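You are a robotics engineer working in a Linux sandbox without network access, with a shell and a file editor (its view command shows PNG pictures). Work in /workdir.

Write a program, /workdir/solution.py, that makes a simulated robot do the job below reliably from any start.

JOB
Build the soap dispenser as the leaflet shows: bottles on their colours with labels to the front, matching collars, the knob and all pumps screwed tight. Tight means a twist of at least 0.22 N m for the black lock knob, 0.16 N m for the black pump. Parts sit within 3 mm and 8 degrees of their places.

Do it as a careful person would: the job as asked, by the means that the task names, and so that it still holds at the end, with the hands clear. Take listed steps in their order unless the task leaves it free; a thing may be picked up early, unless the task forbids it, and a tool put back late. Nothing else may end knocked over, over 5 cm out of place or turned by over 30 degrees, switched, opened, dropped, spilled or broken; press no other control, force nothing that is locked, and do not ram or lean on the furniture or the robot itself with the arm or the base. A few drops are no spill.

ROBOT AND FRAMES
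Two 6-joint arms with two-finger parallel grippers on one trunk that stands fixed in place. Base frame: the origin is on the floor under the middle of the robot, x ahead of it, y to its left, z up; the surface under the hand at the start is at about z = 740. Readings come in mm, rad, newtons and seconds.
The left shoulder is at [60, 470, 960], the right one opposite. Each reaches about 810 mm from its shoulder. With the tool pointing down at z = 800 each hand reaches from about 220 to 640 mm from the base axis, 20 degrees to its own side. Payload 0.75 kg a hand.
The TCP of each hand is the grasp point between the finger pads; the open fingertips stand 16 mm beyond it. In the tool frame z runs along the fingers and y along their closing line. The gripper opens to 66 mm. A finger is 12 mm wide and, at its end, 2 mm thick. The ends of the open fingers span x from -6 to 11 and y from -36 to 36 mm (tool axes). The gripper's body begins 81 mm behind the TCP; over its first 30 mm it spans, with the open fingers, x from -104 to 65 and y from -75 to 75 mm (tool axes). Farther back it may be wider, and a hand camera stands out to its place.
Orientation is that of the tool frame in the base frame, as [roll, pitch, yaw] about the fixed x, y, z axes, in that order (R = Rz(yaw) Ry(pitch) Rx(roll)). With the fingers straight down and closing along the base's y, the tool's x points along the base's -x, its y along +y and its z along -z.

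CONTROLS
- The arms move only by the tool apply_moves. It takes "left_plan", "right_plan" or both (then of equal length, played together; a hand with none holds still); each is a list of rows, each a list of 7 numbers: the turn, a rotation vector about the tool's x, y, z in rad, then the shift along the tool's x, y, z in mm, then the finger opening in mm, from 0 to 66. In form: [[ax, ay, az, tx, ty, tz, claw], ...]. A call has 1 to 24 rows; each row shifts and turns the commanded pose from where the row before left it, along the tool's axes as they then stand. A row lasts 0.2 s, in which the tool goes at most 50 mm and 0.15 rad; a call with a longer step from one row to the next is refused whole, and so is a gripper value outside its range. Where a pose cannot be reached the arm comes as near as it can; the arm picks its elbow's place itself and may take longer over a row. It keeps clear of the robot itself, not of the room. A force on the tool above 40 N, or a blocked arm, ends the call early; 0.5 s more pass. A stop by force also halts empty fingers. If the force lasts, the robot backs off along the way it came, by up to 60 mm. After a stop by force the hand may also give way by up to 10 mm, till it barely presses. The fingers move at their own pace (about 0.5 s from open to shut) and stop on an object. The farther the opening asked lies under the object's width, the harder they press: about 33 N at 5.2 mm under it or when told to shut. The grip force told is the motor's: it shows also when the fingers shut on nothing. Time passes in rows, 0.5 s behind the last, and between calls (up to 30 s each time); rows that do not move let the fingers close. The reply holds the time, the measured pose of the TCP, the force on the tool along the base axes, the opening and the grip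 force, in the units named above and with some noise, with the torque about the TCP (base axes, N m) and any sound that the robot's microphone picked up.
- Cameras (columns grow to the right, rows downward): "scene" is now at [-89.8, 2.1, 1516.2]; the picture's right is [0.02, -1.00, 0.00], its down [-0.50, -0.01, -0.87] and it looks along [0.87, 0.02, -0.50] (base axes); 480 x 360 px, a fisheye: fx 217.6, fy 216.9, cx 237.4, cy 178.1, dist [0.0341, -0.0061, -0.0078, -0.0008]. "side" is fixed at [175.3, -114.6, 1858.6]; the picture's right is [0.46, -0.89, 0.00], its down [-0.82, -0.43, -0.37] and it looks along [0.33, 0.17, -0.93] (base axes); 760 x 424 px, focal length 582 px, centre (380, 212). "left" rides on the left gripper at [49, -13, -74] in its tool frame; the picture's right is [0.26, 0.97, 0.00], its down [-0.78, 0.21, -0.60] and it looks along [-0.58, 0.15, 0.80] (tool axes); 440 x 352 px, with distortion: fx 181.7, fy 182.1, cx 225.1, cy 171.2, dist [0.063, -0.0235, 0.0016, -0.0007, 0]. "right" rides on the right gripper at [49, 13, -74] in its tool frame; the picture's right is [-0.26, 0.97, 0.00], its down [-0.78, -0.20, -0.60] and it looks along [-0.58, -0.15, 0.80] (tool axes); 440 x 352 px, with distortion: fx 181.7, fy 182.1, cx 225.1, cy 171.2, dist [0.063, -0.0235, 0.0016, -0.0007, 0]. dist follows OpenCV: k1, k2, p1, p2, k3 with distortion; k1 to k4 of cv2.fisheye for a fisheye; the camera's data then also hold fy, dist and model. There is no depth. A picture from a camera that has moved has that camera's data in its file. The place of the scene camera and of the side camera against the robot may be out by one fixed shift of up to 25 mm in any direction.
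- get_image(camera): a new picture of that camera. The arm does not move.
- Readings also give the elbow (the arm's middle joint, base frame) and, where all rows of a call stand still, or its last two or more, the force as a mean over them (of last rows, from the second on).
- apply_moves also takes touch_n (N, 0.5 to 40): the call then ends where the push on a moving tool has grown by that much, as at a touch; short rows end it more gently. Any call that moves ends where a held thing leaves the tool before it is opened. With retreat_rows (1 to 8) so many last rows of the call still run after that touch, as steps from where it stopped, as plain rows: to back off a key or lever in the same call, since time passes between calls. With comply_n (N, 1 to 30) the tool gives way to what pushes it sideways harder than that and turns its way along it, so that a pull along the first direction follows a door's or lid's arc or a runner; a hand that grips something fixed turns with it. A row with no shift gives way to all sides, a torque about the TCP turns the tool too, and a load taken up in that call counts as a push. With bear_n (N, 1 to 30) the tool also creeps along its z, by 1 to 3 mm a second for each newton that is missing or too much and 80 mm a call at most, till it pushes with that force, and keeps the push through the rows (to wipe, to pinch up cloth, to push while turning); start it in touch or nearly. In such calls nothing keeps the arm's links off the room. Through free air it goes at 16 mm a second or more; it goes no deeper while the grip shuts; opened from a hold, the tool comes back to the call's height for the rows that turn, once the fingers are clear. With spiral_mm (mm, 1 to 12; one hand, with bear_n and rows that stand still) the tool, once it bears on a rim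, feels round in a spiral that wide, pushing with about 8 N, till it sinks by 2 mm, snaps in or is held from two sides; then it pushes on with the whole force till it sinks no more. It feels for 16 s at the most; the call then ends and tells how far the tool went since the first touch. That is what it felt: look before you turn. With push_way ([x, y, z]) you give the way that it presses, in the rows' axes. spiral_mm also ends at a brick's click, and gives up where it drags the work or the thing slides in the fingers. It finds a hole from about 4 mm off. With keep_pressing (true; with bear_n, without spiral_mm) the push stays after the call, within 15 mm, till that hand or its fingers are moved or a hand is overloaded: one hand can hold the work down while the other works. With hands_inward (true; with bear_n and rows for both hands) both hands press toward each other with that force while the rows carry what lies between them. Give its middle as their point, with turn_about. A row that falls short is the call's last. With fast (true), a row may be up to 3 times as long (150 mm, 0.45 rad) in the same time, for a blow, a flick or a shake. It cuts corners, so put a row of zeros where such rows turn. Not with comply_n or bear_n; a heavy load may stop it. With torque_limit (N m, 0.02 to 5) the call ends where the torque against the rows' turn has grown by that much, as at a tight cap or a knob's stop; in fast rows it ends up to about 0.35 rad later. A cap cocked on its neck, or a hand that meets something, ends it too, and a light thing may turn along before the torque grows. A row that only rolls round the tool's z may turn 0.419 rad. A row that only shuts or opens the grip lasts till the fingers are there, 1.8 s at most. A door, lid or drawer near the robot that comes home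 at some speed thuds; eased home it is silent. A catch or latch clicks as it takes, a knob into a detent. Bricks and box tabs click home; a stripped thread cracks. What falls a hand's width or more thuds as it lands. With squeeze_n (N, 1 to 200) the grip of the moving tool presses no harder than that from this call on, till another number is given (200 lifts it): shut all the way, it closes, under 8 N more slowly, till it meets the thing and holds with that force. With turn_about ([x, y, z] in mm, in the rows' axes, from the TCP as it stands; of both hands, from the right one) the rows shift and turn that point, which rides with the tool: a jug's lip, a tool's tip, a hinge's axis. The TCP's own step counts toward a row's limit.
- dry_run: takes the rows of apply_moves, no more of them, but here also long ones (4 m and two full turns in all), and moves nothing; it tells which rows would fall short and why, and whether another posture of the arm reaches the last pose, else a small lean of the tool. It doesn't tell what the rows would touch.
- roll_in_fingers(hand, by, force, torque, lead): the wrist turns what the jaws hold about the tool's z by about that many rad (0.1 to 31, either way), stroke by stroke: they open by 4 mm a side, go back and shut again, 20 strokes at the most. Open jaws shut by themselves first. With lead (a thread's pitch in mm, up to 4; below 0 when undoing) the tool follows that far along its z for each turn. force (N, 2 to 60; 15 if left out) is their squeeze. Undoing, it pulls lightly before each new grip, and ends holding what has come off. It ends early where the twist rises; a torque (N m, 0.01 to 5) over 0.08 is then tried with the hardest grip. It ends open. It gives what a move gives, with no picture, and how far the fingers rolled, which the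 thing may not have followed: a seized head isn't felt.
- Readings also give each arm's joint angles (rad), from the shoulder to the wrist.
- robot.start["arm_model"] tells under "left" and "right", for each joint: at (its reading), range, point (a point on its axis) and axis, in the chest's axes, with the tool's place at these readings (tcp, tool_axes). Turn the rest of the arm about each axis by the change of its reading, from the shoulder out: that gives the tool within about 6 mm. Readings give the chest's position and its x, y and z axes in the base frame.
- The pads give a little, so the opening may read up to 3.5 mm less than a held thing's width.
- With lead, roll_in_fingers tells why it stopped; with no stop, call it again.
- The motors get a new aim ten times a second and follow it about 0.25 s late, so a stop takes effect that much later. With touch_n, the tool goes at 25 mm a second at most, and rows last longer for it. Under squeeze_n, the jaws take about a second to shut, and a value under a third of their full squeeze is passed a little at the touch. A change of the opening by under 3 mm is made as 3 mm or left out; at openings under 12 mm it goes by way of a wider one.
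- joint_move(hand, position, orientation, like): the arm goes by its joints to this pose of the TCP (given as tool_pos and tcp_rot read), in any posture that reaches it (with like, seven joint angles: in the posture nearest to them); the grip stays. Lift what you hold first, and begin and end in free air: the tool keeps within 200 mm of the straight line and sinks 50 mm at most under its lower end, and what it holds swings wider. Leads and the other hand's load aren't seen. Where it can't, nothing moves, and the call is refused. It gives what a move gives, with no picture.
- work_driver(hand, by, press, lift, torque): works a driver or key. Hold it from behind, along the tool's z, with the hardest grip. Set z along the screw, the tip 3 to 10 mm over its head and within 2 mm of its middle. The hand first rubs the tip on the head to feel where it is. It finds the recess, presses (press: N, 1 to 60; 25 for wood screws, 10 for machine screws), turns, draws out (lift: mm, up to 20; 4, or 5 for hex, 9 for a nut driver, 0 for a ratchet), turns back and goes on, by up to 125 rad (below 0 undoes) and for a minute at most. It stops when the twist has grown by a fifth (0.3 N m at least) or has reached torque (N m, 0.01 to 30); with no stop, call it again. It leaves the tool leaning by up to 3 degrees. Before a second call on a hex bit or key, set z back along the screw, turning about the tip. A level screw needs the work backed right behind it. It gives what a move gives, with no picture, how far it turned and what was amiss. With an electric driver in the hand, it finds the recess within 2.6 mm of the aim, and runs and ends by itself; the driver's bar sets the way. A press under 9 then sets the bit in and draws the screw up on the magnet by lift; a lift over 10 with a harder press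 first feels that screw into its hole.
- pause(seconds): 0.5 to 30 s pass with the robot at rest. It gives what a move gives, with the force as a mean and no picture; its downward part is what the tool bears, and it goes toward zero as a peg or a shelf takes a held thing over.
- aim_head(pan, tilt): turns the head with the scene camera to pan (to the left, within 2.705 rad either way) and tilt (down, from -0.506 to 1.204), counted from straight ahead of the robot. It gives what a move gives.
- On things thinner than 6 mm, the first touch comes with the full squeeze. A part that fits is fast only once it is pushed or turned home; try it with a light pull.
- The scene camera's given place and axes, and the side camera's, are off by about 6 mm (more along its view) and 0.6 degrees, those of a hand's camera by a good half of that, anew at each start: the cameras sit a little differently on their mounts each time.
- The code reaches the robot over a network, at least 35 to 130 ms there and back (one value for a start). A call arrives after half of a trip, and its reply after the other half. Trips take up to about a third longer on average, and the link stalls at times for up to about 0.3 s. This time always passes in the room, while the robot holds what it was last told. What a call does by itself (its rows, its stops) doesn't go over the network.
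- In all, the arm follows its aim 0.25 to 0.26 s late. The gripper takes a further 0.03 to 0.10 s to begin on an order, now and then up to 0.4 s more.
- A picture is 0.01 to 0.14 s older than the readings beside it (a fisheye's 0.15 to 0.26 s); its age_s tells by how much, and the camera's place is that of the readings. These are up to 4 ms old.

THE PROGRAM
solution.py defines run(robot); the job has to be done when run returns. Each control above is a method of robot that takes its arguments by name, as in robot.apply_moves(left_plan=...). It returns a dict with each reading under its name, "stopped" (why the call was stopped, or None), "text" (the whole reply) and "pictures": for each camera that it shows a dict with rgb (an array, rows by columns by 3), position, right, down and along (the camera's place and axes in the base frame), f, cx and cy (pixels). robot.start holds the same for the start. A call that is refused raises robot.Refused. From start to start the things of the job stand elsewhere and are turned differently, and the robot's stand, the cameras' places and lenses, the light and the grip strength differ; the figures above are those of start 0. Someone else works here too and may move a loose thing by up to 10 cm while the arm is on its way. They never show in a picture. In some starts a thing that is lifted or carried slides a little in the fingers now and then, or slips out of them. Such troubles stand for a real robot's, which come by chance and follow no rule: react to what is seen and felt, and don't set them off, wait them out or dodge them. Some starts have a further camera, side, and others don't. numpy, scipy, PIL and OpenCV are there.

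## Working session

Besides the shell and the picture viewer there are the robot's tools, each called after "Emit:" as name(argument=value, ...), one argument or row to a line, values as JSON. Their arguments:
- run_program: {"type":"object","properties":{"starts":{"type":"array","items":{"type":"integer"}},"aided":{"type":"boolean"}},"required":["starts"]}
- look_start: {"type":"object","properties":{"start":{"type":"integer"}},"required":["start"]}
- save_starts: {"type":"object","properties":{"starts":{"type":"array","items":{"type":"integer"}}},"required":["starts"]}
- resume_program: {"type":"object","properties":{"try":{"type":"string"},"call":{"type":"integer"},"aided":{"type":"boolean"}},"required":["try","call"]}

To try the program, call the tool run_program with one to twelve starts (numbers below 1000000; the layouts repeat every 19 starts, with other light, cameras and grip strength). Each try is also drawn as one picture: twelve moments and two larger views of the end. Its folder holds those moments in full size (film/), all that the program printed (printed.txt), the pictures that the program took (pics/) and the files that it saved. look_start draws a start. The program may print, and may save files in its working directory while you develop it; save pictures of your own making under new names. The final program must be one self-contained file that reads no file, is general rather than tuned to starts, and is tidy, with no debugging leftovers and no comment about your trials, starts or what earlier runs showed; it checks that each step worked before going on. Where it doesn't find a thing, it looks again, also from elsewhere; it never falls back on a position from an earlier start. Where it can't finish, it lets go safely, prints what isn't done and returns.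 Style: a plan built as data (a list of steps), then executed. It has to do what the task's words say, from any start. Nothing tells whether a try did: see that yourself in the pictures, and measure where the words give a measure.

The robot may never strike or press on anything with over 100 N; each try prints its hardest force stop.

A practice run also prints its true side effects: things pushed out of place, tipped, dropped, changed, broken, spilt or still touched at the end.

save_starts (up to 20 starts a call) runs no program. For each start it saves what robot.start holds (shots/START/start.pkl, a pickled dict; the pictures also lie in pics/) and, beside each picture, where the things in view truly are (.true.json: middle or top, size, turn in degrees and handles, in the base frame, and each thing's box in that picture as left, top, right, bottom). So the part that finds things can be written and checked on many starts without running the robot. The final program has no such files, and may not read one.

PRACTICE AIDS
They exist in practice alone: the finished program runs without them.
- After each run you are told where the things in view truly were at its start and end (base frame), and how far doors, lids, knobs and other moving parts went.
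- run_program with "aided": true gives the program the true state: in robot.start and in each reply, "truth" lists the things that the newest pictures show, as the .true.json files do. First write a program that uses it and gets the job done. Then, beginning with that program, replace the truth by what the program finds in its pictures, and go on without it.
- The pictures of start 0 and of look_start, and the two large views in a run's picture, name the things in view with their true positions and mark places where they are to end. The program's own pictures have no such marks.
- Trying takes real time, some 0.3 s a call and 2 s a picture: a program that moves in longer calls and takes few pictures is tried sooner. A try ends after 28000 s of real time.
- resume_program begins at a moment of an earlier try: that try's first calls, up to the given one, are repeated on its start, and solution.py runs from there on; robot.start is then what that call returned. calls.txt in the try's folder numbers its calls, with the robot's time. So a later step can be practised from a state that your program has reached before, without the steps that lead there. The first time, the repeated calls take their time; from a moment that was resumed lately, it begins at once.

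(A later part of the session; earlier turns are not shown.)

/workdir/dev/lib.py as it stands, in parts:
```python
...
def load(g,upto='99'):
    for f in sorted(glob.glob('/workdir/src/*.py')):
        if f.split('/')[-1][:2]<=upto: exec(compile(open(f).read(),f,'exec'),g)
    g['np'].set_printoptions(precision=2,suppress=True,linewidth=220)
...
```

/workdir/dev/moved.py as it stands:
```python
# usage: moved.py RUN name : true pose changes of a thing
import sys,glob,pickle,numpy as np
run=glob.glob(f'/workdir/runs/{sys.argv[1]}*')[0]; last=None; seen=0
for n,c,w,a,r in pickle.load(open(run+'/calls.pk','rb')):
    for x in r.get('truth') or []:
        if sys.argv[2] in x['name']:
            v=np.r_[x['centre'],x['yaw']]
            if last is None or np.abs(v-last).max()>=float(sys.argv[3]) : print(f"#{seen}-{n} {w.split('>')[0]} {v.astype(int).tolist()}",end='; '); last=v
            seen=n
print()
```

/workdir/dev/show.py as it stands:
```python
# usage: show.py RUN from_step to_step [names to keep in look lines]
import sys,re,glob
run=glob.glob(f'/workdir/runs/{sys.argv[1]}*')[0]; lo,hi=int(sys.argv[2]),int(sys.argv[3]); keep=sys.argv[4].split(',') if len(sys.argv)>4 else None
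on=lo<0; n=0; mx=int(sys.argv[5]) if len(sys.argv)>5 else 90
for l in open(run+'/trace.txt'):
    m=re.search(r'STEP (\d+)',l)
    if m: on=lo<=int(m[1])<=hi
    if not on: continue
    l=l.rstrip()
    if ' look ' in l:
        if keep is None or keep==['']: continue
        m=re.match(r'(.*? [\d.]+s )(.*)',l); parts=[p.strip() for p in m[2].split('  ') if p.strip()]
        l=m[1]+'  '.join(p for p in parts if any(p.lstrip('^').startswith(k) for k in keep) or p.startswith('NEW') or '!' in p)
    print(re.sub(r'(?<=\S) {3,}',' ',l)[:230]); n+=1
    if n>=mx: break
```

```bash
cd /workdir; cat > /tmp/tr.py <<'E'
import sys,pickle,glob,numpy as np
run=glob.glob(f'/workdir/runs/{sys.argv[1]}*')[0]; name=sys.argv[2]; lo,hi=int(sys.argv[3]),int(sys.argv[4])
L=pickle.load(open(run+'/calls.pk','rb'))
for n,c,w,a,r in L:
    if lo<=n<=hi and r.get('truth'):
        print(n,c,[ {k:v for k,v in t.items() if k not in('box','boxes','size','name')} for t in r['truth'] if name in t['name']])
E
python3 /tmp/tr.py 035_start118 knob 250 460 | cut -c1-260
```

```text
250 apply_moves [{'centre': [446.0, -14.0, 869.0], 'yaw': -128.0, 'tilt': 0, 'foot_top_z': [860.0, 879.0]}]
251 apply_moves [{'centre': [446.0, -14.0, 869.0], 'yaw': -128.0, 'tilt': 0, 'foot_top_z': [860.0, 879.0]}]
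252 apply_moves [{'centre': [446.0, -14.0, 869.0], 'yaw': -128.0, 'tilt': 0, 'foot_top_z': [860.0, 879.0]}]
253 apply_moves [{'centre': [446.0, -14.0, 869.0], 'yaw': -128.0, 'tilt': 0, 'foot_top_z': [860.0, 879.0]}]
254 get_image [{'centre': [446.0, -14.0, 869.0], 'yaw': -128.0, 'tilt': 0, 'foot_top_z': [860.0, 879.0]}]
255 apply_moves [{'centre': [446.0, -14.0, 869.0], 'yaw': -128.0, 'tilt': 0, 'foot_top_z': [860.0, 879.0]}]
256 apply_moves [{'centre': [446.0, -14.0, 869.0], 'yaw': -128.0, 'tilt': 0, 'foot_top_z': [860.0, 879.0]}]
257 apply_moves [{'centre': [446.0, -14.0, 869.0], 'yaw': -128.0, 'tilt': 0, 'foot_top_z': [860.0, 879.0]}]
258 apply_moves [{'centre': [446.0, -14.0, 868.0], 'yaw': -96.0, 'tilt': 0, 'foot_top_z': [859.0, 877.0]}]
259 apply_moves [{'centre': [446.0, -14.0, 868.0], 'yaw': -96.0, 'tilt': 0, 'foot_top_z': [859.0, 877.0]}]
260 apply_moves [{'centre': [446.0, -14.0, 868.0], 'yaw': -96.0, 'tilt': 0, 'foot_top_z': [859.0, 877.0]}]
261 apply_moves [{'centre': [446.0, -14.0, 868.0], 'yaw': -96.0, 'tilt': 0, 'foot_top_z': [859.0, 877.0]}]
262 apply_moves [{'centre': [446.0, -14.0, 868.0], 'yaw': -96.0, 'tilt': 0, 'foot_top_z': [859.0, 877.0]}]
263 get_image [{'centre': [446.0, -14.0, 868.0], 'yaw': -96.0, 'tilt': 0, 'foot_top_z': [859.0, 877.0]}]
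264 apply_moves [{'centre': [446.0, -14.0, 868.0], 'yaw': -96.0, 'tilt': 0, 'foot_top_z': [859.0, 877.0]}]
265 apply_moves [{'centre': [446.0, -14.0, 868.0], 'yaw': -96.0, 'tilt': 0, 'foot_top_z': [859.0, 877.0]}]
266 apply_moves [{'centre': [446.0, -14.0, 868.0], 'yaw': -96.0, 'tilt': 0, 'foot_top_z': [859.0, 877.0]}]
267 apply_moves [{'centre': [446.0, -14.0, 868.0], 'yaw': -96.0, 'tilt': 0, 'foot_top_z': [859.0, 877.0]}]
268 apply_moves [{'centre': [446.0, -14.0, 867.0], 'yaw': -69.0, 'tilt': 0, 'foot_top_z': [858.0, 876.0]}]
269 apply_moves [{'centre': [446.0, -14.0, 867.0], 'yaw': -69.0, 'tilt': 0, 'foot_top_z': [858.0, 876.0]}]
270 apply_moves [{'centre': [446.0, -14.0, 867.0], 'yaw': -69.0, 'tilt': 0, 'foot_top_z': [858.0, 876.0]}]
271 apply_moves [{'centre': [446.0, -14.0, 867.0], 'yaw': -69.0, 'tilt': 0, 'foot_top_z': [858.0, 876.0]}]
272 apply_moves [{'centre': [446.0, -14.0, 867.0], 'yaw': -69.0, 'tilt': 0, 'foot_top_z': [858.0, 876.0]}]
273 get_image [{'centre': [446.0, -14.0, 867.0], 'yaw': -69.0, 'tilt': 0, 'foot_top_z': [858.0, 876.0]}]
274 apply_moves [{'centre': [446.0, -14.0, 867.0], 'yaw': -69.0, 'tilt': 0, 'foot_top_z': [858.0, 876.0]}]
275 apply_moves [{'centre': [446.0, -14.0, 867.0], 'yaw': -69.0, 'tilt': 0, 'foot_top_z': [858.0, 876.0]}]
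276 apply_moves [{'centre': [446.0, -14.0, 867.0], 'yaw': -69.0, 'tilt': 0, 'foot_top_z': [858.0, 876.0]}]
277 apply_moves [{'centre': [446.0, -14.0, 866.0], 'yaw': -38.0, 'tilt': 0, 'foot_top_z': [857.0, 875.0]}]
278 apply_moves [{'centre': [446.0, -14.0, 866.0], 'yaw': -38.0, 'tilt': 0, 'foot_top_z': [857.0, 875.0]}]
279 apply_moves [{'centre': [446.0, -14.0, 866.0], 'yaw': -38.0, 'tilt': 0, 'foot_top_z': [857.0, 875.0]}]
280 apply_moves [{'centre': [446.0, -14.0, 866.0], 'yaw': -38.0, 'tilt': 0, 'foot_top_z': [857.0, 875.0]}]
281 apply_moves [{'centre': [446.0, -14.0, 866.0], 'yaw': -38.0, 'tilt': 0, 'foot_top_z': [857.0, 875.0]}]
282 get_image [{'centre': [446.0, -14.0, 866.0], 'yaw': -38.0, 'tilt': 0, 'foot_top_z': [857.0, 875.0]}]
283 apply_moves [{'centre': [446.0, -14.0, 866.0], 'yaw': -38.0, 'tilt': 0, 'foot_top_z': [857.0, 875.0]}]
284 apply_moves [{'centre': [446.0, -14.0, 865.0], 'yaw': -8.0, 'tilt': 0, 'foot_top_z': [855.0, 874.0]}]
285 apply_moves [{'centre': [446.0, -14.0, 865.0], 'yaw': -8.0, 'tilt': 0, 'foot_top_z': [855.0, 874.0]}]
286 apply_moves [{'centre': [446.0, -14.0, 865.0], 'yaw': -8.0, 'tilt': 0, 'foot_top_z': [855.0, 874.0]}]
287 apply_moves [{'centre': [446.0, -14.0, 865.0], 'yaw': -8.0, 'tilt': 0, 'foot_top_z': [855.0, 874.0]}]
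288 apply_moves [{'centre': [446.0, -14.0, 865.0], 'yaw': -8.0, 'tilt': 0, 'foot_top_z': [855.0, 874.0]}]
289 get_image [{'centre': [446.0, -14.0, 865.0], 'yaw': -8.0, 'tilt': 0, 'foot_top_z': [855.0, 874.0]}]
290 apply_moves [{'centre': [446.0, -14.0, 865.0], 'yaw': -7.0, 'tilt': 0, 'foot_top_z': [855.0, 874.0]}]
291 apply_moves [{'centre': [446.0, -14.0, 864.0], 'yaw': 22.0, 'tilt': 0, 'foot_top_z': [854.0, 873.0]}]
292 apply_moves [{'centre': [446.0, -14.0, 864.0], 'yaw': 22.0, 'tilt': 0, 'foot_top_z': [854.0, 873.0]}]
293 apply_moves [{'centre': [446.0, -14.0, 864.0], 'yaw': 22.0, 'tilt': 0, 'foot_top_z': [854.0, 873.0]}]
294 apply_moves [{'centre': [446.0, -14.0, 864.0], 'yaw': 22.0, 'tilt': 0, 'foot_top_z': [854.0, 873.0]}]
295 apply_moves [{'centre': [446.0, -14.0, 864.0], 'yaw': 22.0, 'tilt': 0, 'foot_top_z': [854.0, 873.0]}]
296 get_image [{'centre': [446.0, -14.0, 864.0], 'yaw': 22.0, 'tilt': 0, 'foot_top_z': [854.0, 873.0]}]
297 apply_moves [{'centre': [446.0, -14.0, 864.0], 'yaw': 22.0, 'tilt': 0, 'foot_top_z': [854.0, 873.0]}]
298 apply_moves [{'centre': [448.0, -13.0, 863.0], 'yaw': -40.0, 'tilt': 0, 'foot_top_z': [854.0, 873.0]}]
299 apply_moves [{'centre': [455.0, -8.0, 863.0], 'yaw': -37.0, 'tilt': 0, 'foot_top_z': [854.0, 873.0]}]
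300 apply_moves [{'centre': [455.0, -8.0, 863.0], 'yaw': -37.0, 'tilt': 0, 'foot_top_z': [854.0, 873.0]}]
301 apply_moves [{'centre': [455.0, -8.0, 863.0], 'yaw': -37.0, 'tilt': 0, 'foot_top_z': [854.0, 873.0]}]
302 apply_moves [{'centre': [455.0, -8.0, 863.0], 'yaw': -37.0, 'tilt': 0, 'foot_top_z': [854.0, 873.0]}]
303 joint_move [{'centre': [455.0, -8.0, 863.0], 'yaw': -37.0, 'tilt': 0, 'foot_top_z': [854.0, 873.0]}]
304 apply_moves [{'centre': [455.0, -8.0, 863.0], 'yaw': -37.0, 'tilt': 0, 'foot_top_z': [854.0, 873.0]}]
305 get_image [{'centre': [455.0, -8.0, 863.0], 'yaw': -37.0, 'tilt': 0, 'foot_top_z': [854.0, 873.0]}]
306 apply_moves [{'centre': [455.0, -8.0, 863.0], 'yaw': -37.0, 'tilt': 0, 'foot_top_z': [854.0, 873.0]}]
307 apply_moves [{'centre': [455.0, -8.0, 863.0], 'yaw': -37.0, 'tilt': 0, 'foot_top_z': [854.0, 873.0]}]
308 apply_moves [{'centre': [456.0, -8.0, 863.0], 'yaw': -37.0, 'tilt': 0, 'foot_top_z': [854.0, 873.0]}]
309 apply_moves [{'centre': [456.0, -8.0, 863.0], 'yaw': -37.0, 'tilt': 0, 'foot_top_z': [854.0, 873.0]}]
310 apply_moves [{'centre': [456.0, -8.0, 863.0], 'yaw': -37.0, 'tilt': 0, 'foot_top_z': [854.0, 873.0]}]
311 apply_moves [{'centre': [455.0, -8.0, 864.0], 'yaw': -37.0, 'tilt': 0, 'foot_top_z': [854.0, 873.0]}]
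312 apply_moves [{'centre': [456.0, -8.0, 863.0], 'yaw': -37.0, 'tilt': 0, 'foot_top_z': [854.0, 873.0]}]
313 apply_moves [{'centre': [456.0, -8.0, 863.0], 'yaw': -37.0, 'tilt': 0, 'foot_top_z': [854.0, 873.0]}]
314 apply_moves [{'centre': [456.0, -8.0, 863.0], 'yaw': -37.0, 'tilt': 0, 'foot_top_z': [854.0, 873.0]}]
315 apply_moves [{'centre': [456.0, -8.0, 863.0], 'yaw': -37.0, 'tilt': 0, 'foot_top_z': [854.0, 873.0]}]
316 apply_moves [{'centre': [456.0, -8.0, 863.0], 'yaw': -37.0, 'tilt': 0, 'foot_top_z': [854.0, 873.0]}]
317 apply_moves [{'centre': [456.0, -8.0, 863.0], 'yaw': -37.0, 'tilt': 0, 'foot_top_z': [854.0, 873.0]}]
318 apply_moves [{'centre': [456.0, -8.0, 863.0], 'yaw': -37.0, 'tilt': 0, 'foot_top_z': [854.0, 873.0]}]
319 apply_moves [{'centre': [456.0, -8.0, 863.0], 'yaw': -37.0, 'tilt': 0, 'foot_top_z': [854.0, 873.0]}]
320 apply_moves [{'centre': [456.0, -8.0, 863.0], 'yaw': -37.0, 'tilt': 0, 'foot_top_z': [854.0, 873.0]}]
321 apply_moves [{'centre': [456.0, -8.0, 863.0], 'yaw': -37.0, 'tilt': 0, 'foot_top_z': [854.0, 873.0]}]
322 apply_moves [{'centre': [456.0, -8.0, 863.0], 'yaw': -37.0, 'tilt': 0, 'foot_top_z': [854.0, 873.0]}]
323 apply_moves [{'centre': [456.0, -8.0, 863.0], 'yaw': -37.0, 'tilt': 0, 'foot_top_z': [854.0, 873.0]}]
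324 apply_moves [{'centre': [456.0, -8.0, 863.0], 'yaw': -37.0, 'tilt': 0, 'foot_top_z': [854.0, 873.0]}]
325 joint_move [{'centre': [456.0, -8.0, 863.0], 'yaw': -37.0, 'tilt': 0, 'foot_top_z': [854.0, 873.0]}]
326 apply_moves [{'centre': [456.0, -8.0, 863.0], 'yaw': -37.0, 'tilt': 0, 'foot_top_z': [854.0, 873.0]}]
327 get_image [{'centre': [456.0, -8.0, 863.0], 'yaw': -37.0, 'tilt': 0, 'foot_top_z': [854.0, 873.0]}]
328 apply_moves [{'centre': [456.0, -8.0, 863.0], 'yaw': -37.0, 'tilt': 0, 'foot_top_z': [854.0, 873.0]}]
329 apply_moves [{'centre': [456.0, -8.0, 863.0], 'yaw': -37.0, 'tilt': 0, 'foot_top_z': [854.0, 873.0]}]
330 apply_moves [{'centre': [456.0, -8.0, 863.0], 'yaw': -37.0, 'tilt': 0, 'foot_top_z': [854.0, 873.0]}]
331 apply_moves [{'centre': [456.0, -8.0, 863.0], 'yaw': -37.0, 'tilt': 0, 'foot_top_z': [854.0, 873.0]}]
332 apply_moves [{'centre': [456.0, -8.0, 863.0], 'yaw': -37.0, 'tilt': 0, 'foot_top_z': [854.0, 873.0]}]
333 apply_moves [{'centre': [456.0, -8.0, 863.0], 'yaw': -37.0, 'tilt': 0, 'foot_top_z': [854.0, 873.0]}]
334 apply_moves [{'centre': [455.0, -9.0, 864.0], 'yaw': -38.0, 'tilt': 0, 'foot_top_z': [855.0, 873.0]}]
335 apply_moves [{'centre': [455.0, -8.0, 864.0], 'yaw': -38.0, 'tilt': 0, 'foot_top_z': [854.0, 873.0]}]
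336 apply_moves [{'centre': [453.0, -9.0, 866.0], 'yaw': -38.0, 'tilt': 1, 'foot_top_z': [856.0, 875.0]}]
337 apply_moves [{'centre': [455.0, -9.0, 864.0], 'yaw': -38.0, 'tilt': 0, 'foot_top_z': [855.0, 874.0]}]
338 apply_moves [{'centre': [456.0, -8.0, 863.0], 'yaw': -38.0, 'tilt': 0, 'foot_top_z': [854.0, 873.0]}]
339 apply_moves [{'centre': [455.0, -9.0, 864.0], 'yaw': -38.0, 'tilt': 0, 'foot_top_z': [855.0, 874.0]}]
340 apply_moves [{'centre': [455.0, -9.0, 864.0], 'yaw': -38.0, 'tilt': 1, 'foot_top_z': [855.0, 874.0]}]
341 apply_moves [{'centre': [456.0, -9.0, 863.0], 'yaw': -38.0, 'tilt': 0, 'foot_top_z': [854.0, 873.0]}]
342 apply_moves [{'centre': [453.0, -9.0, 865.0], 'yaw': -38.0, 'tilt': 1, 'foot_top_z': [855.0, 875.0]}]
343 apply_moves [{'centre': [453.0, -9.0, 865.0], 'yaw': -38.0, 'tilt': 1, 'foot_top_z': [855.0, 875.0]}]
344 apply_moves [{'centre': [455.0, -9.0, 864.0], 'yaw': -38.0, 'tilt': 0, 'foot_top_z': [855.0, 873.0]}]
345 apply_moves [{'centre': [456.0, -9.0, 863.0], 'yaw': -38.0, 'tilt': 0, 'foot_top_z': [854.0, 873.0]}]
346 apply_moves [{'centre': [456.0, -9.0, 863.0], 'yaw': -38.0, 'tilt': 0, 'foot_top_z': [854.0, 873.0]}]
347 joint_move [{'centre': [456.0, -9.0, 863.0], 'yaw': -38.0, 'tilt': 0, 'foot_top_z': [854.0, 873.0]}]
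348 apply_moves [{'centre': [456.0, -9.0, 863.0], 'yaw': -38.0, 'tilt': 0, 'foot_top_z': [854.0, 873.0]}]
349 get_image [{'centre': [456.0, -9.0, 863.0], 'yaw': -38.0, 'tilt': 0, 'foot_top_z': [854.0, 873.0]}]
350 apply_moves [{'centre': [456.0, -9.0, 863.0], 'yaw': -38.0, 'tilt': 0, 'foot_top_z': [854.0, 873.0]}]
351 apply_moves [{'centre': [456.0, -9.0, 863.0], 'yaw': -38.0, 'tilt': 0, 'foot_top_z': [854.0, 873.0]}]
352 apply_moves [{'centre': [456.0, -9.0, 863.0], 'yaw': -38.0, 'tilt': 0, 'foot_top_z': [854.0, 873.0]}]
353 apply_moves [{'centre': [456.0, -9.0, 863.0], 'yaw': -38.0, 'tilt': 0, 'foot_top_z': [854.0, 873.0]}]
354 apply_moves [{'centre': [456.0, -9.0, 863.0], 'yaw': -38.0, 'tilt': 0, 'foot_top_z': [854.0, 873.0]}]
355 apply_moves [{'centre': [456.0, -9.0, 863.0], 'yaw': -38.0, 'tilt': 0, 'foot_top_z': [854.0, 873.0]}]
356 apply_moves [{'centre': [456.0, -9.0, 863.0], 'yaw': -38.0, 'tilt': 0, 'foot_top_z': [854.0, 873.0]}]
357 apply_moves [{'centre': [456.0, -9.0, 863.0], 'yaw': -38.0, 'tilt': 0, 'foot_top_z': [854.0, 873.0]}]
358 apply_moves [{'centre': [456.0, -9.0, 863.0], 'yaw': -39.0, 'tilt': 0, 'foot_top_z': [854.0, 873.0]}]
359 apply_moves [{'centre': [456.0, -9.0, 863.0], 'yaw': -39.0, 'tilt': 0, 'foot_top_z': [854.0, 873.0]}]
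360 apply_moves [{'centre': [456.0, -9.0, 863.0], 'yaw': -39.0, 'tilt': 0, 'foot_top_z': [854.0, 873.0]}]
361 apply_moves [{'centre': [456.0, -9.0, 863.0], 'yaw': -39.0, 'tilt': 0, 'foot_top_z': [854.0, 873.0]}]
362 apply_moves [{'centre': [456.0, -9.0, 863.0], 'yaw': -39.0, 'tilt': 0, 'foot_top_z': [854.0, 873.0]}]
363 apply_moves [{'centre': [456.0, -9.0, 863.0], 'yaw': -39.0, 'tilt': 0, 'foot_top_z': [854.0, 873.0]}]
364 apply_moves [{'centre': [456.0, -9.0, 863.0], 'yaw': -39.0, 'tilt': 0, 'foot_top_z': [854.0, 873.0]}]
365 apply_moves [{'centre': [456.0, -9.0, 863.0], 'yaw': -39.0, 'tilt': 0, 'foot_top_z': [854.0, 873.0]}]
366 apply_moves [{'centre': [456.0, -9.0, 863.0], 'yaw': -39.0, 'tilt': 0, 'foot_top_z': [854.0, 873.0]}]
367 apply_moves [{'centre': [456.0, -9.0, 863.0], 'yaw': -39.0, 'tilt': 0, 'foot_top_z': [854.0, 873.0]}]
368 apply_moves [{'centre': [456.0, -9.0, 863.0], 'yaw': -39.0, 'tilt': 0, 'foot_top_z': [854.0, 873.0]}]
369 joint_move [{'centre': [456.0, -9.0, 863.0], 'yaw': -39.0, 'tilt': 0, 'foot_top_z': [854.0, 873.0]}]
370 apply_moves [{'centre': [456.0, -9.0, 863.0], 'yaw': -39.0, 'tilt': 0, 'foot_top_z': [854.0, 873.0]}]
371 get_image [{'centre': [456.0, -9.0, 863.0], 'yaw': -39.0, 'tilt': 0, 'foot_top_z': [854.0, 873.0]}]
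372 apply_moves [{'centre': [456.0, -9.0, 863.0], 'yaw': -39.0, 'tilt': 0, 'foot_top_z': [854.0, 873.0]}]
373 apply_moves [{'centre': [456.0, -9.0, 863.0], 'yaw': -39.0, 'tilt': 0, 'foot_top_z': [854.0, 873.0]}]
374 apply_moves [{'centre': [456.0, -9.0, 863.0], 'yaw': -39.0, 'tilt': 0, 'foot_top_z': [854.0, 873.0]}]
375 apply_moves [{'centre': [456.0, -9.0, 863.0], 'yaw': -39.0, 'tilt': 0, 'foot_top_z': [854.0, 873.0]}]
376 apply_moves [{'centre': [456.0, -9.0, 863.0], 'yaw': -39.0, 'tilt': 0, 'foot_top_z': [854.0, 873.0]}]
377 apply_moves [{'centre': [456.0, -9.0, 863.0], 'yaw': -39.0, 'tilt': 0, 'foot_top_z': [854.0, 873.0]}]
378 apply_moves [{'centre': [456.0, -9.0, 863.0], 'yaw': -39.0, 'tilt': 0, 'foot_top_z': [854.0, 873.0]}]
379 apply_moves [{'centre': [456.0, -9.0, 863.0], 'yaw': -39.0, 'tilt': 0, 'foot_top_z': [854.0, 873.0]}]
380 apply_moves [{'centre': [456.0, -9.0, 863.0], 'yaw': -39.0, 'tilt': 0, 'foot_top_z': [854.0, 873.0]}]
381 apply_moves [{'centre': [456.0, -9.0, 863.0], 'yaw': -39.0, 'tilt': 0, 'foot_top_z': [854.0, 873.0]}]
382 apply_moves [{'centre': [455.0, -9.0, 864.0], 'yaw': -39.0, 'tilt': 0, 'foot_top_z': [854.0, 873.0]}]
383 apply_moves [{'centre': [455.0, -9.0, 864.0], 'yaw': -39.0, 'tilt': 0, 'foot_top_z': [854.0, 873.0]}]
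384 apply_moves [{'centre': [456.0, -9.0, 863.0], 'yaw': -39.0, 'tilt': 0, 'foot_top_z': [854.0, 873.0]}]
385 apply_moves [{'centre': [456.0, -9.0, 863.0], 'yaw': -39.0, 'tilt': 0, 'foot_top_z': [854.0, 873.0]}]
386 apply_moves [{'centre': [456.0, -9.0, 863.0], 'yaw': -39.0, 'tilt': 0, 'foot_top_z': [854.0, 873.0]}]
387 apply_moves [{'centre': [456.0, -9.0, 863.0], 'yaw': -39.0, 'tilt': 0, 'foot_top_z': [854.0, 873.0]}]
388 apply_moves [{'centre': [456.0, -9.0, 863.0], 'yaw': -39.0, 'tilt': 0, 'foot_top_z': [854.0, 873.0]}]
389 apply_moves [{'centre': [456.0, -9.0, 863.0], 'yaw': -39.0, 'tilt': 0, 'foot_top_z': [854.0, 873.0]}]
390 apply_moves [{'centre': [456.0, -9.0, 863.0], 'yaw': -39.0, 'tilt': 0, 'foot_top_z': [854.0, 873.0]}]
391 apply_moves [{'centre': [456.0, -9.0, 863.0], 'yaw': -39.0, 'tilt': 0, 'foot_top_z': [854.0, 873.0]}]
392 apply_moves [{'centre': [456.0, -9.0, 863.0], 'yaw': -39.0, 'tilt': 0, 'foot_top_z': [854.0, 873.0]}]
393 joint_move [{'centre': [456.0, -9.0, 863.0], 'yaw': -39.0, 'tilt': 0, 'foot_top_z': [854.0, 873.0]}]
394 apply_moves [{'centre': [456.0, -9.0, 863.0], 'yaw': -39.0, 'tilt': 0, 'foot_top_z': [854.0, 873.0]}]
395 get_image [{'centre': [456.0, -9.0, 863.0], 'yaw': -39.0, 'tilt': 0, 'foot_top_z': [854.0, 873.0]}]
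396 apply_moves [{'centre': [456.0, -9.0, 863.0], 'yaw': -39.0, 'tilt': 0, 'foot_top_z': [854.0, 873.0]}]
397 apply_moves [{'centre': [456.0, -9.0, 863.0], 'yaw': -39.0, 'tilt': 0, 'foot_top_z': [854.0, 873.0]}]
398 apply_moves [{'centre': [456.0, -8.0, 863.0], 'yaw': -39.0, 'tilt': 0, 'foot_top_z': [854.0, 873.0]}]
399 apply_moves [{'centre': [456.0, -8.0, 863.0], 'yaw': -39.0, 'tilt': 0, 'foot_top_z': [854.0, 873.0]}]
400 apply_moves [{'centre': [456.0, -8.0, 863.0], 'yaw': -39.0, 'tilt': 0, 'foot_top_z': [854.0, 873.0]}]
401 apply_moves [{'centre': [455.0, -9.0, 864.0], 'yaw': -39.0, 'tilt': 0, 'foot_top_z': [854.0, 873.0]}]
402 apply_moves [{'centre': [456.0, -8.0, 863.0], 'yaw': -39.0, 'tilt': 0, 'foot_top_z': [854.0, 873.0]}]
403 apply_moves [{'centre': [456.0, -8.0, 863.0], 'yaw': -39.0, 'tilt': 0, 'foot_top_z': [854.0, 873.0]}]
404 apply_moves [{'centre': [456.0, -8.0, 863.0], 'yaw': -39.0, 'tilt': 0, 'foot_top_z': [854.0, 873.0]}]
405 apply_moves [{'centre': [456.0, -8.0, 863.0], 'yaw': -40.0, 'tilt': 0, 'foot_top_z': [854.0, 873.0]}]
406 apply_moves [{'centre': [456.0, -8.0, 863.0], 'yaw': -40.0, 'tilt': 0, 'foot_top_z': [854.0, 873.0]}]
407 apply_moves [{'centre': [456.0, -8.0, 863.0], 'yaw': -40.0, 'tilt': 0, 'foot_top_z': [854.0, 873.0]}]
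408 apply_moves [{'centre': [456.0, -8.0, 863.0], 'yaw': -40.0, 'tilt': 0, 'foot_top_z': [854.0, 873.0]}]
409 apply_moves [{'centre': [456.0, -8.0, 863.0], 'yaw': -40.0, 'tilt': 0, 'foot_top_z': [854.0, 873.0]}]
410 apply_moves [{'centre': [456.0, -8.0, 863.0], 'yaw': -40.0, 'tilt': 0, 'foot_top_z': [854.0, 873.0]}]
411 apply_moves [{'centre': [456.0, -8.0, 863.0], 'yaw': -40.0, 'tilt': 0, 'foot_top_z': [854.0, 873.0]}]
412 apply_moves [{'centre': [456.0, -8.0, 863.0], 'yaw': -40.0, 'tilt': 0, 'foot_top_z': [854.0, 873.0]}]
413 apply_moves [{'centre': [456.0, -8.0, 863.0], 'yaw': -40.0, 'tilt': 0, 'foot_top_z': [854.0, 873.0]}]
414 apply_moves [{'centre': [456.0, -8.0, 863.0], 'yaw': -40.0, 'tilt': 0, 'foot_top_z': [854.0, 873.0]}]
415 joint_move [{'centre': [456.0, -8.0, 863.0], 'yaw': -40.0, 'tilt': 0, 'foot_top_z': [854.0, 873.0]}]
416 apply_moves [{'centre': [456.0, -8.0, 863.0], 'yaw': -40.0, 'tilt': 0, 'foot_top_z': [854.0, 873.0]}]
417 get_image [{'centre': [456.0, -8.0, 863.0], 'yaw': -40.0, 'tilt': 0, 'foot_top_z': [854.0, 873.0]}]
418 apply_moves [{'centre': [456.0, -8.0, 863.0], 'yaw': -40.0, 'tilt': 0, 'foot_top_z': [854.0, 873.0]}]
419 apply_moves [{'centre': [456.0, -8.0, 863.0], 'yaw': -40.0, 'tilt': 0, 'foot_top_z': [854.0, 873.0]}]
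420 apply_moves [{'centre': [456.0, -8.0, 863.0], 'yaw': -40.0, 'tilt': 0, 'foot_top_z': [854.0, 873.0]}]
421 apply_moves [{'centre': [456.0, -8.0, 863.0], 'yaw': -40.0, 'tilt': 0, 'foot_top_z': [854.0, 873.0]}]
422 apply_moves [{'centre': [456.0, -8.0, 863.0], 'yaw': -40.0, 'tilt': 0, 'foot_top_z': [854.0, 873.0]}]
423 apply_moves [{'centre': [456.0, -8.0, 863.0], 'yaw': -40.0, 'tilt': 0, 'foot_top_z': [854.0, 873.0]}]
424 apply_moves [{'centre': [456.0, -8.0, 863.0], 'yaw': -40.0, 'tilt': 0, 'foot_top_z': [854.0, 873.0]}]
425 apply_moves [{'centre': [456.0, -8.0, 863.0], 'yaw': -40.0, 'tilt': 0, 'foot_top_z': [854.0, 873.0]}]
426 apply_moves [{'centre': [456.0, -8.0, 863.0], 'yaw': -40.0, 'tilt': 0, 'foot_top_z': [854.0, 873.0]}]
427 apply_moves [{'centre': [456.0, -8.0, 863.0], 'yaw': -40.0, 'tilt': 0, 'foot_top_z': [854.0, 873.0]}]
428 apply_moves [{'centre': [456.0, -8.0, 863.0], 'yaw': -40.0, 'tilt': 0, 'foot_top_z': [854.0, 873.0]}]
429 apply_moves [{'centre': [456.0, -8.0, 863.0], 'yaw': -40.0, 'tilt': 0, 'foot_top_z': [854.0, 873.0]}]
430 apply_moves [{'centre': [455.0, -9.0, 864.0], 'yaw': -40.0, 'tilt': 1, 'foot_top_z': [855.0, 874.0]}]
431 apply_moves [{'centre': [454.0, -9.0, 865.0], 'yaw': -40.0, 'tilt': 1, 'foot_top_z': [855.0, 874.0]}]
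432 apply_moves [{'centre': [456.0, -8.0, 863.0], 'yaw': -40.0, 'tilt': 0, 'foot_top_z': [854.0, 873.0]}]
433 apply_moves [{'centre': [456.0, -8.0, 863.0], 'yaw': -40.0, 'tilt': 0, 'foot_top_z': [854.0, 873.0]}]
434 joint_move [{'centre': [456.0, -8.0, 863.0], 'yaw': -40.0, 'tilt': 0, 'foot_top_z': [854.0, 873.0]}]
435 apply_moves [{'centre': [456.0, -8.0, 863.0], 'yaw': -40.0, 'tilt': 0, 'foot_top_z': [854.0, 873.0]}]
436 get_image [{'centre': [456.0, -8.0, 863.0], 'yaw': -40.0, 'tilt': 0, 'foot_top_z': [854.0, 873.0]}]
437 apply_moves [{'centre': [456.0, -8.0, 863.0], 'yaw': -40.0, 'tilt': 0, 'foot_top_z': [854.0, 873.0]}]
438 apply_moves [{'centre': [456.0, -8.0, 863.0], 'yaw': -40.0, 'tilt': 0, 'foot_top_z': [854.0, 873.0]}]
439 apply_moves [{'centre': [456.0, -8.0, 863.0], 'yaw': -40.0, 'tilt': 0, 'foot_top_z': [854.0, 873.0]}]
440 apply_moves [{'centre': [456.0, -8.0, 863.0], 'yaw': -40.0, 'tilt': 0, 'foot_top_z': [854.0, 873.0]}]
441 apply_moves [{'centre': [456.0, -8.0, 863.0], 'yaw': -40.0, 'tilt': 0, 'foot_top_z': [854.0, 873.0]}]
442 apply_moves [{'centre': [455.0, -9.0, 864.0], 'yaw': -40.0, 'tilt': 1, 'foot_top_z': [855.0, 874.0]}]
443 apply_moves [{'centre': [455.0, -9.0, 864.0], 'yaw': -40.0, 'tilt': 1, 'foot_top_z': [855.0, 874.0]}]
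444 apply_moves [{'centre': [456.0, -8.0, 863.0], 'yaw': -40.0, 'tilt': 0, 'foot_top_z': [854.0, 873.0]}]
445 apply_moves [{'centre': [456.0, -8.0, 863.0], 'yaw': -40.0, 'tilt': 0, 'foot_top_z': [854.0, 873.0]}]
446 get_image [{'centre': [456.0, -8.0, 863.0], 'yaw': -40.0, 'tilt': 0, 'foot_top_z': [854.0, 873.0]}]
447 joint_move [{'centre': [456.0, -8.0, 863.0], 'yaw': -40.0, 'tilt': 0, 'foot_top_z': [854.0, 873.0]}]
448 apply_moves [{'centre': [456.0, -8.0, 863.0], 'yaw': -40.0, 'tilt': 0, 'foot_top_z': [854.0, 873.0]}]
449 apply_moves [{'centre': [456.0, -8.0, 863.0], 'yaw': -40.0, 'tilt': 0, 'foot_top_z': [854.0, 873.0]}]
450 apply_moves [{'centre': [456.0, -8.0, 863.0], 'yaw': -40.0, 'tilt': 0, 'foot_top_z': [854.0, 873.0]}]
451 get_image [{'centre': [456.0, -8.0, 863.0], 'yaw': -40.0, 'tilt': 0, 'foot_top_z': [854.0, 873.0]}]
452 apply_moves [{'centre': [456.0, -8.0, 863.0], 'yaw': -40.0, 'tilt': 0, 'foot_top_z': [854.0, 873.0]}]
453 get_image [{'centre': [456.0, -8.0, 863.0], 'yaw': -40.0, 'tilt': 0, 'foot_top_z': [854.0, 873.0]}]
454 apply_moves [{'centre': [456.0, -8.0, 863.0], 'yaw': -40.0, 'tilt': 0, 'foot_top_z': [854.0, 873.0]}]
455 apply_moves [{'centre': [456.0, -8.0, 863.0], 'yaw': -40.0, 'tilt': 0, 'foot_top_z': [854.0, 873.0]}]
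456 apply_moves [{'centre': [456.0, -8.0, 863.0], 'yaw': -40.0, 'tilt': 0, 'foot_top_z': [854.0, 873.0]}]
457 apply_moves [{'centre': [456.0, -8.0, 863.0], 'yaw': -40.0, 'tilt': 0, 'foot_top_z': [854.0, 873.0]}]
458 get_image [{'centre': [456.0, -8.0, 863.0], 'yaw': -40.0, 'tilt': 0, 'foot_top_z': [854.0, 873.0]}]
459 apply_moves [{'centre': [456.0, -8.0, 863.0], 'yaw': -40.0, 'tilt': 0, 'foot_top_z': [854.0, 873.0]}]
460 get_image [{'centre': [456.0, -8.0, 863.0], 'yaw': -40.0, 'tilt': 0, 'foot_top_z': [854.0, 873.0]}]
```

```bash
cd /workdir; python3 dev/show.py 035_start132 5 5 "knob" 400 | awk '{n=substr($1,2)+0} n>=333 && n<=366' | cut -c1-170; for r in 126 123; do grep -B6 "TROUBLE the fingers did not get" runs/035_start$r/trace.txt | sed 's/  */ /g' | cut -c1-150; done; for r in runs/03[2-5]*; do grep -h -o "grip [0-9.]*$" $r/trace.txt | sort -k2 -n | tail -1; done | sort -k2 -n | tr '\n' ' '
```

```text
#333 t492 on [1] True 5.25 made 5.25 twist 0.01 lead 11 w 26.7 slant 0.09 F(-0,-0,0) M(-0.08,0.11,0.01)
#335 t495 grip [1] 46.0 -> 45.6 F(-4,-4,-1) grip 0.0
#337 t499 on [1] True -5.25 made -5.24 twist -0.02 lead -11 w 45.6 slant -0.11 F(5,4,-1) M(0.05,-0.02,-0.02)
#338 t499 look r tighten 0.2s knob 0.71/48 (5,2,0|-0)
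#342 t503 settle [4] True off 0.9 10mrad z -1.4 q3 0.49
#343 t504 grip [1] 0 -> 26.7 F(11,12,-1) grip 25.1
#344 t508 on [1] True 5.25 made 5.25 twist 0.00 lead 7 w 26.2 slant 0.10 F(6,8,5) M(-0.28,0.17,0.03)
#346 t510 grip [1] 46.0 -> 46.2 F(-4,-5,-2) grip 0.1
#348 t515 on [1] True -5.25 made -5.25 twist -0.04 lead -7 w 46.2 slant -0.12 F(5,5,-1) M(-0.16,0.07,-0.01)
#349 t515 look r tighten 0.2s knob 0.78/47 (5,1,1|-0)
#355 t520 settle [6] False off 1.7 10mrad z 7.2 q3 0.51
#355 t520  TROUBLE the fingers did not get round the knob
#357 t522 grip [1] 46.0 -> 46.2 F(3,3,-1) grip 0.1
#358 t523  strokes right lean 0.28 span 2.4
#360 t527 look r tighten 0.2s knob 0.88/49 (4,2,-1|-0)
#363 t530 settle [3] True off 0.9 9mrad z -1.9 q3 0.76
#364 t532 grip [1] 0 -> 29.2 F(11,12,0) grip 25.4
#365 t534 on [1] True 2.40 made 2.39 twist 0.05 lead 12 w 27.8 slant 0.26 F(2,2,-0) M(-0.23,-0.13,0.04)
#184 t304 look r put>confirm 0.2s rack 0.96/87 (2,-6,0|-0) orbo 0.93/71 (5,-4,1|-1) grbo 0.92/86 (4,-4,0|-0) blbo 0.99/45 (4,-4,0|-0) plat 0.71/146 (5
#184 t304 put [32] off (0.3,0.6,-0.0) turn (-0.0,-0.0,-0.0)
#184 t304 STEP 5 screw the lock knob tight
#184 t304 strokes right lean 0.28 span 0.5
#186 t306 look r tighten 0.3s orbo 0.83/25 (4,-3,1|-1) grbo 0.91/94 (3,-4,1|-0) plat 0.74/98 (4,-5,-0|-0) blco 0.50/36 (7,-4,1|-0) knob 0.87/50 (3,-5,
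#192 t313 settle [6] False off 1.9 14mrad z -5.4 q3 0.63
#192 t313 TROUBLE the fingers did not get round the knob
--
#365 t501 grip [1] 0 -> 29.0 F(0,-0,-0) grip 22.4
#366 t503 on [1] True 2.40 made 2.39 twist 0.05 lead 12 w 28.2 slant 0.27 F(2,0,1) M(-0.23,0.04,0.04)
#368 t505 grip [1] 46.0 -> 46.2 F(-1,-1,-0) grip 0.1
#370 t508 on [1] True -2.39 made -2.39 twist -0.04 lead -5 w 46.1 slant -0.27 F(11,11,2) M(-0.22,0.15,0.00)
#371 t508 look r tighten 0.2s orbo 0.71/80 (4,-7,1|-0) grbo 0.91/25 (4,-7,0|-1) stan 0.93/29 (4,-7,-0|-1) plat 0.68/93 (4,-6,-0|-0) knob 0.71/50 (3,-4
#377 t513 settle [6] False off 1.3 8mrad z 8.0 q3 0.55
#377 t513 TROUBLE the fingers did not get round the knob
--
#604 t798 look r put>confirm 0.3s orbo 0.84/80 (5,-5,1|-1) grbo 0.82/65 (3,-4,0|-0) stan 0.15/13 (2,-5,-0|-1) plat 0.65/96 (3,-5,0|-1) orco 1.00/35 (5
#604 t798 put [25] off (0.1,0.0,0.0) turn (0.2,-0.1,-1.2)
#604 t798 STEP 10 screw the pump of the orange bottle tight
#604 t798 strokes left lean 0.07 span 5.2
#607 t809 look l tighten 0.2s orbo 0.59/19 (5,-5,1|-0) stan 0.50/16 (3,-5,-0|-2) plat 0.47/41 (3,-5,0|-1) orco 0.97/22 (4,-5,-0|-0) pump 1.00/60 (4,-5
#613 t815 settle [6] False off 2.3 26mrad z -8.7 q3 0.63
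#613 t815 TROUBLE the fingers did not get round the pump
#462 t686 grip [1] 0 -> 21.5 F(5,5,-1) grip 32.8
#463 t690 on [1] True 5.45 made 5.44 twist 0.05 lead 13 w 21.7 slant 0.01 F(3,3,-1) M(-0.01,-0.22,0.05)
#465 t692 grip [1] 66.0 -> 65.7 F(0,2,-2) grip 0.1
#467 t696 on [1] True -3.98 made -3.98 twist -0.01 lead -2 w 65.7 slant -0.01 F(-1,-2,1) M(0.06,-0.05,-0.01)
#468 t696 look r tighten 0.3s plat 0.72/66 (14,-1,-0|-0) grco 0.69/26 (14,-0,-1|-0) blco 0.93/26 (14,-1,-1|0) pump 0.89/65 (14,-1,-1|0) pump 0.94/72 (
#474 t703 settle [6] False off 2.0 12mrad z 10.1 q3 0.56
#474 t703 TROUBLE the fingers did not get round the pump
grip 21.8 grip 22.4 grip 23.7 grip 23.8 grip 25.6 grip 25.7 grip 26.3 grip 27.5 grip 29.3 grip 31.7 grip 33.5 grip 33.5 grip 33.6 grip 33.6 grip 33.6 grip 33.6 grip 33.7 grip 33.7 grip 33.8 grip 33.8 grep: runs/033_start76/trace.txt: No such file or directory
grep: runs/033_start85/trace.txt: No such file or directory
```

```bash
cd /workdir; cat dev/calls.py | head -30; python3 dev/calls.py 035_start132 347 356 | cut -c1-200; python3 dev/calls.py 035_start123 466 475 | cut -c1-200;  python3 dev/calls.py 035_start126 606 614 | cut -c1-200; cat /tmp/ld.py
```

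```text
# usage: calls.py RUN lo hi : read pose, force per call
import sys,glob,pickle,numpy as np
run=glob.glob(f'/workdir/runs/{sys.argv[1]}*')[0]
for n,c,w,a,r in pickle.load(open(run+'/calls.pk','rb')):
    if int(sys.argv[2])<=n<=int(sys.argv[3]) and c=='apply_moves':
        s='left' if 'left_plan' in a else 'right'; rows=np.array(a[s+'_plan'])
        print(n,w,s[0],len(rows),'pos',np.round(r[s+'_tool_pos'],1),'rot',np.round(r[s+'_tcp_rot'],3),'F',np.round(r[s+'_wrist_force']).astype(int),'M',r[s+'_moment'],'w',r[s+'_grip_width'],r['stopped'] or '')
347 tighten>let_go r 1 pos [480.1 -12.5 881.1] rot [ 3.088 -0.174  1.331] F [ 5  6 -2] M [0.09, -0.11, -0.03] w 46.2 
348 tighten>on r 16 pos [480.8 -11.  886.6] rot [-3.007 -0.143  0.278] F [ 5  5 -1] M [-0.16, 0.07, -0.01] w 46.2 
350 tighten>settle r 1 pos [486.1 -10.9 883.9] rot [-3.002 -0.157  0.279] F [-6 -7  0] M [-0.06, 0.15, -0.01] w 46.2 
351 tighten>settle r 1 pos [486.1 -11.5 882. ] rot [-3.011 -0.159  0.281] F [2 2 3] M [0.13, -0.04, -0.01] w 46.2 
352 tighten>settle r 1 pos [483.  -11.6 881.4] rot [-3.009 -0.145  0.281] F [3 4 0] M [0.06, -0.17, 0.01] w 46.2 
353 tighten>settle r 1 pos [485.2 -11.6 885.3] rot [-3.012 -0.154  0.281] F [-2 -3  0] M [-0.02, 0.1, 0.0] w 46.2 
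354 tighten>settle r 1 pos [482.6 -13.1 875. ] rot [-3.025 -0.131  0.289] F [-10 -10  -1] M [0.08, -0.1, -0.03] w 46.2 
355 tighten>settle r 1 pos [485.7 -10.4 887.1] rot [-3.005 -0.159  0.284] F [10 10  0] M [-0.17, 0.07, 0.04] w 46.2 
356 recover>recover>let_go r 1 pos [486.   -9.7 887.7] rot [-3.004 -0.161  0.283] F [ 0 -1 -1] M [-0.01, -0.06, -0.05] w 46.2 
466 tighten>let_go r 4 pos [426.  -48.1 949.4] rot [-3.141  0.042  1.285] F [-9 -9 -3] M [0.13, -0.13, 0.0] w 65.7 
467 tighten>on r 12 pos [426.7 -48.8 950.3] rot [ 3.105 -0.032 -1.019] F [-1 -2  1] M [0.06, -0.05, -0.01] w 65.7 
469 tighten>settle r 5 pos [427.  -48.1 902.3] rot [ 3.074 -0.038 -0.997] F [2 1 4] M [-0.2, 0.05, -0.02] w 65.7 
470 tighten>settle r 1 pos [429.7 -43.9 918.4] rot [ 3.112 -0.026 -0.998] F [12 13  0] M [-0.11, 0.12, 0.01] w 65.7 
471 tighten>settle r 1 pos [427.7 -46.1 901.6] rot [ 3.072 -0.039 -1.007] F [-5 -5  0] M [-0.07, -0.07, 0.0] w 65.7 
472 tighten>settle r 1 pos [428.2 -41.3 912.4] rot [ 3.102 -0.028 -0.993] F [ 5  7 -2] M [-0.1, 0.16, -0.03] w 65.7 
473 tighten>settle r 1 pos [431.6 -44.4 913.8] rot [ 3.101 -0.03  -1.007] F [ 2  3 -3] M [0.16, -0.05, 0.05] w 65.7 
474 tighten>settle r 1 pos [430.5 -44.4 920. ] rot [ 3.098 -0.031 -1.004] F [-3 -4 -3] M [0.08, -0.15, -0.04] w 65.7 
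475 recover>recover>let_go r 1 pos [430.9 -43.7 920. ] rot [ 3.102 -0.03  -0.999] F [ 4  4 -1] M [-0.12, 0.03, 0.0] w 65.7 
606 tighten>travel l 22 pos [468.4  79.9 950.5] rot [ 3.136 -0.028 -2.22 ] F [-9  9 -2] M [0.17, 0.1, -0.07] w 65.9 
608 tighten>settle l 5 pos [480.5  63.4 913.9] rot [-3.109 -0.028 -2.234] F [-7  6  0] M [0.14, 0.13, 0.03] w 65.9 
609 tighten>settle l 1 pos [477.3  67.8 905.5] rot [-3.133 -0.023 -2.226] F [10 -9  2] M [0.04, 0.15, -0.04] w 65.9 
610 tighten>settle l 1 pos [479.3  66.  920.5] rot [-3.092 -0.026 -2.231] F [ 13 -12   0] M [0.16, 0.07, 0.03] w 65.9 
611 tighten>settle l 1 pos [475.9  66.6 911.6] rot [-3.112 -0.026 -2.232] F [-1  2  1] M [-0.03, -0.14, 0.01] w 65.9 
612 tighten>settle l 1 pos [478.2  69.5 908.6] rot [-3.117 -0.028 -2.225] F [-6  6  0] M [-0.05, -0.06, -0.04] w 65.9 
613 tighten>settle l 1 pos [476.4  64.6 906.2] rot [-3.105 -0.026 -2.234] F [ 12 -12   1] M [0.06, 0.16, 0.0] w 65.9 
614 recover>recover>let_go l 1 pos [474.4  65.8 904.7] rot [-3.115 -0.025 -2.236] F [-4  4 -2] M [-0.07, -0.09, 0.03] w 65.9 
import sys; sys.path.insert(0,'/workdir/dev')
from replay import *
import re
d=glob.glob(f'/workdir/runs/{sys.argv[1]}*')[0]
ns=sorted(int(re.findall(r'look(\d+)',f)[0]) for f in glob.glob(d+'/snaps/look*.pk'))
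for n in [n for n in ns if int(sys.argv[2])<=n<=int(sys.argv[3])][::int(sys.argv[4]) if len(sys.argv)>4 else 1]:
    cell,cam,*_=replay(sys.argv[1],n)
    if cam=='scene': continue
    a=cell.arms[cam]; e=inverse(a.read_pose())@a.command
    print(n,cam[0],'lead',(1e3*a.lead()).round().astype(int),'tool',e[:3,3].round().astype(int),(1e3*turn_of(e[:3,:3])).round().astype(int),'slide',(1e3*a.slide).round().astype(int).tolist())
```

```bash
cd /workdir; python3 dev/show.py 035_start118 5 5 "" 400 | awk '{n=substr($1,2)+0} n>=292 && n<=303' | cut -c1-150; python3 dev/calls.py 035_start118 294 302 | cut -c1-150; python3 dev/moved.py 035_start132 "dispenser stand" 3 | head -20;  python3 dev/calls.py 035_start132 451 457 | cut -c1-150; python3 dev/calls.py 035_start132 491 496 | cut -c1-150; python3 dev/moved.py 035_start131 "dispenser stand" 3 | head
```

```text
#293 t434 grip [1] 46.0 -> 45.5 F(-2,-1,0) grip 0.0
#295 t438 on [1] True -5.64 made -5.65 twist 0.00 lead 1 w 45.5 slant -0.04 F(5,5,1) M(-0.16,0.03,0.00)
#296 t438 settle [0] True off 0.3 18mrad z -1.8 q3 0.82
#297 t439 grip [1] 0 -> 26.8 F(-4,-4,1) grip 22.1
#298 t442 on [1] True 2.04 made 2.02 twist 0.06 lead 23 w 20.6 slant -0.10 F(-4,-7,7) M(-0.14,0.17,0.13)
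#299 t444 >> tighten>on stopped in row 6 (right hand): the held thing left the tool; the commanded pose is now the measured one
#299 t444 on [1] False 0.70 made 2.36 twist -0.08 lead 0 w 0.0 slant -0.07 F(-4,-4,-1) M(0.06,-0.03,0.01)
#301 t446 grip [1] 46.0 -> 46.0 F(1,-1,-2) grip 0.1
294 tighten>let_go r 1 pos [447.  -19.1 874.7] rot [ 3.122 -0.136  1.166] F [0 0 0] M [0.02, 0.08, -0.03] w 45.5 
295 tighten>on r 15 pos [446.2 -19.5 872.3] rot [-3.075 -0.119  0.523] F [5 5 1] M [-0.16, 0.03, 0.0] w 45.5 
297 tighten>grip r 1 pos [446.2 -19.3 871.8] rot [-3.077 -0.121  0.527] F [-4 -4  1] M [0.16, -0.09, 0.04] w 26.8 
298 tighten>on r 8 pos [450.  -30.2 870.7] rot [-3.077  0.091 -1.506] F [-4 -7  7] M [-0.14, 0.17, 0.13] w 20.6 
299 tighten>on r 12 pos [454.  -32.5 868.7] rot [-3.108  0.105 -1.845] F [-4 -4 -1] M [0.06, -0.03, 0.01] w 0.0 stopped in row 6 (right hand): the hel
300 tighten>let_go r 1 pos [454.  -32.4 869. ] rot [-3.108  0.105 -1.845] F [ 5  7 -1] M [-0.18, 0.01, 0.01] w 0.0 
301 tighten>let_go>grip r 1 pos [459.7 -35.7 870.9] rot [-3.101  0.114 -1.853] F [ 1 -1 -2] M [0.09, -0.14, 0.02] w 46.0 
302 tighten>let_go r 5 pos [454.3 -38.4 930.9] rot [-3.093  0.134 -1.85 ] F [ 3  3 -5] M [0.05, -0.14, 0.0] w 46.1 
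#0-1 survey [519, -20, 804, 70]; #453-454 tighten [519, -17, 804, 69]; #455-456 tighten [523, -6, 804, 65]; #479-480 tighten [524, -3, 804, 64]; #494-495 tighten [525, 0, 804, 63]; #1179-1180 tighten [524, 3, 804, 63]; #1371-1372 tighten [521, 2, 804, 64]; #1511-1512 tighten [518, 0, 804, 61]; 
452 tighten>settle r 5 pos [481.5 -12.2 875.9] rot [-2.923  0.119 -1.101] F [ -9 -10   0] M [-0.07, 0.18, 0.01] w 46.2 
453 tighten>settle r 1 pos [483.  -11.4 876.9] rot [-2.917  0.12  -1.108] F [-8 -8  0] M [-0.03, 0.11, 0.0] w 46.2 
454 tighten>grip r 1 pos [482.  -11.4 876.5] rot [-2.921  0.122 -1.112] F [-12 -11  -1] M [-0.01, -0.04, -0.07] w 28.4 
455 tighten>on r 12 pos [480.7 -16.9 875.2] rot [-3.058  0.211 -1.808] F [-6 -8  7] M [-0.22, 0.42, 0.18] w 25.4 
456 tighten>on r 12 pos [480.3 -13.4 876.3] rot [ 3.119  0.234 -2.267] F [-8 -9 -1] M [0.11, -0.04, -0.03] w 0.0 stopped in row 8 (right hand): the he
457 tighten>let_go r 1 pos [480.4 -13.3 876.4] rot [ 3.119  0.236 -2.266] F [-5 -5 -4] M [0.17, -0.05, 0.0] w 0.0 
491 tighten>settle r 1 pos [486.7   4.5 868. ] rot [-2.937  0.115 -1.101] F [ 2  2 -4] M [0.12, -0.06, 0.01] w 45.6 
492 tighten>settle r 1 pos [488.    5.9 873.1] rot [-2.925  0.119 -1.098] F [12 14 -1] M [-0.05, 0.13, 0.0] w 45.6 
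493 tighten>grip r 1 pos [488.8   5.8 875.8] rot [-2.924  0.12  -1.098] F [-4 -4 -4] M [0.09, 0.1, 0.04] w 28.9 
494 tighten>on r 12 pos [4.876e+02 4.000e-01 8.777e+02] rot [-3.054  0.215 -1.773] F [-5 -7  5] M [-0.02, 0.17, 0.37] w 25.7 
495 tighten>wring>on r 1 pos [487.8   1.5 878. ] rot [-3.068  0.223 -1.84 ] F [-16 -18   3] M [-0.08, 0.15, 0.07] w 22.7 
496 tighten>let_go r 1 pos [ 4.867e+02 -5.000e-01  8.777e+02] rot [-3.073  0.213 -1.845] F [1 1 3] M [0.09, 0.08, 0.03] w 20.5 
#0-1 survey [538, -5, 804, -96]; #1147-1148 tighten [541, -5, 805, -96]; #1160-1161 tighten [537, -2, 804, -94]; #1176-1177 tighten [533, 0, 804, -92]; #1461-1462 tighten [529, -1, 804, -91]; 
```

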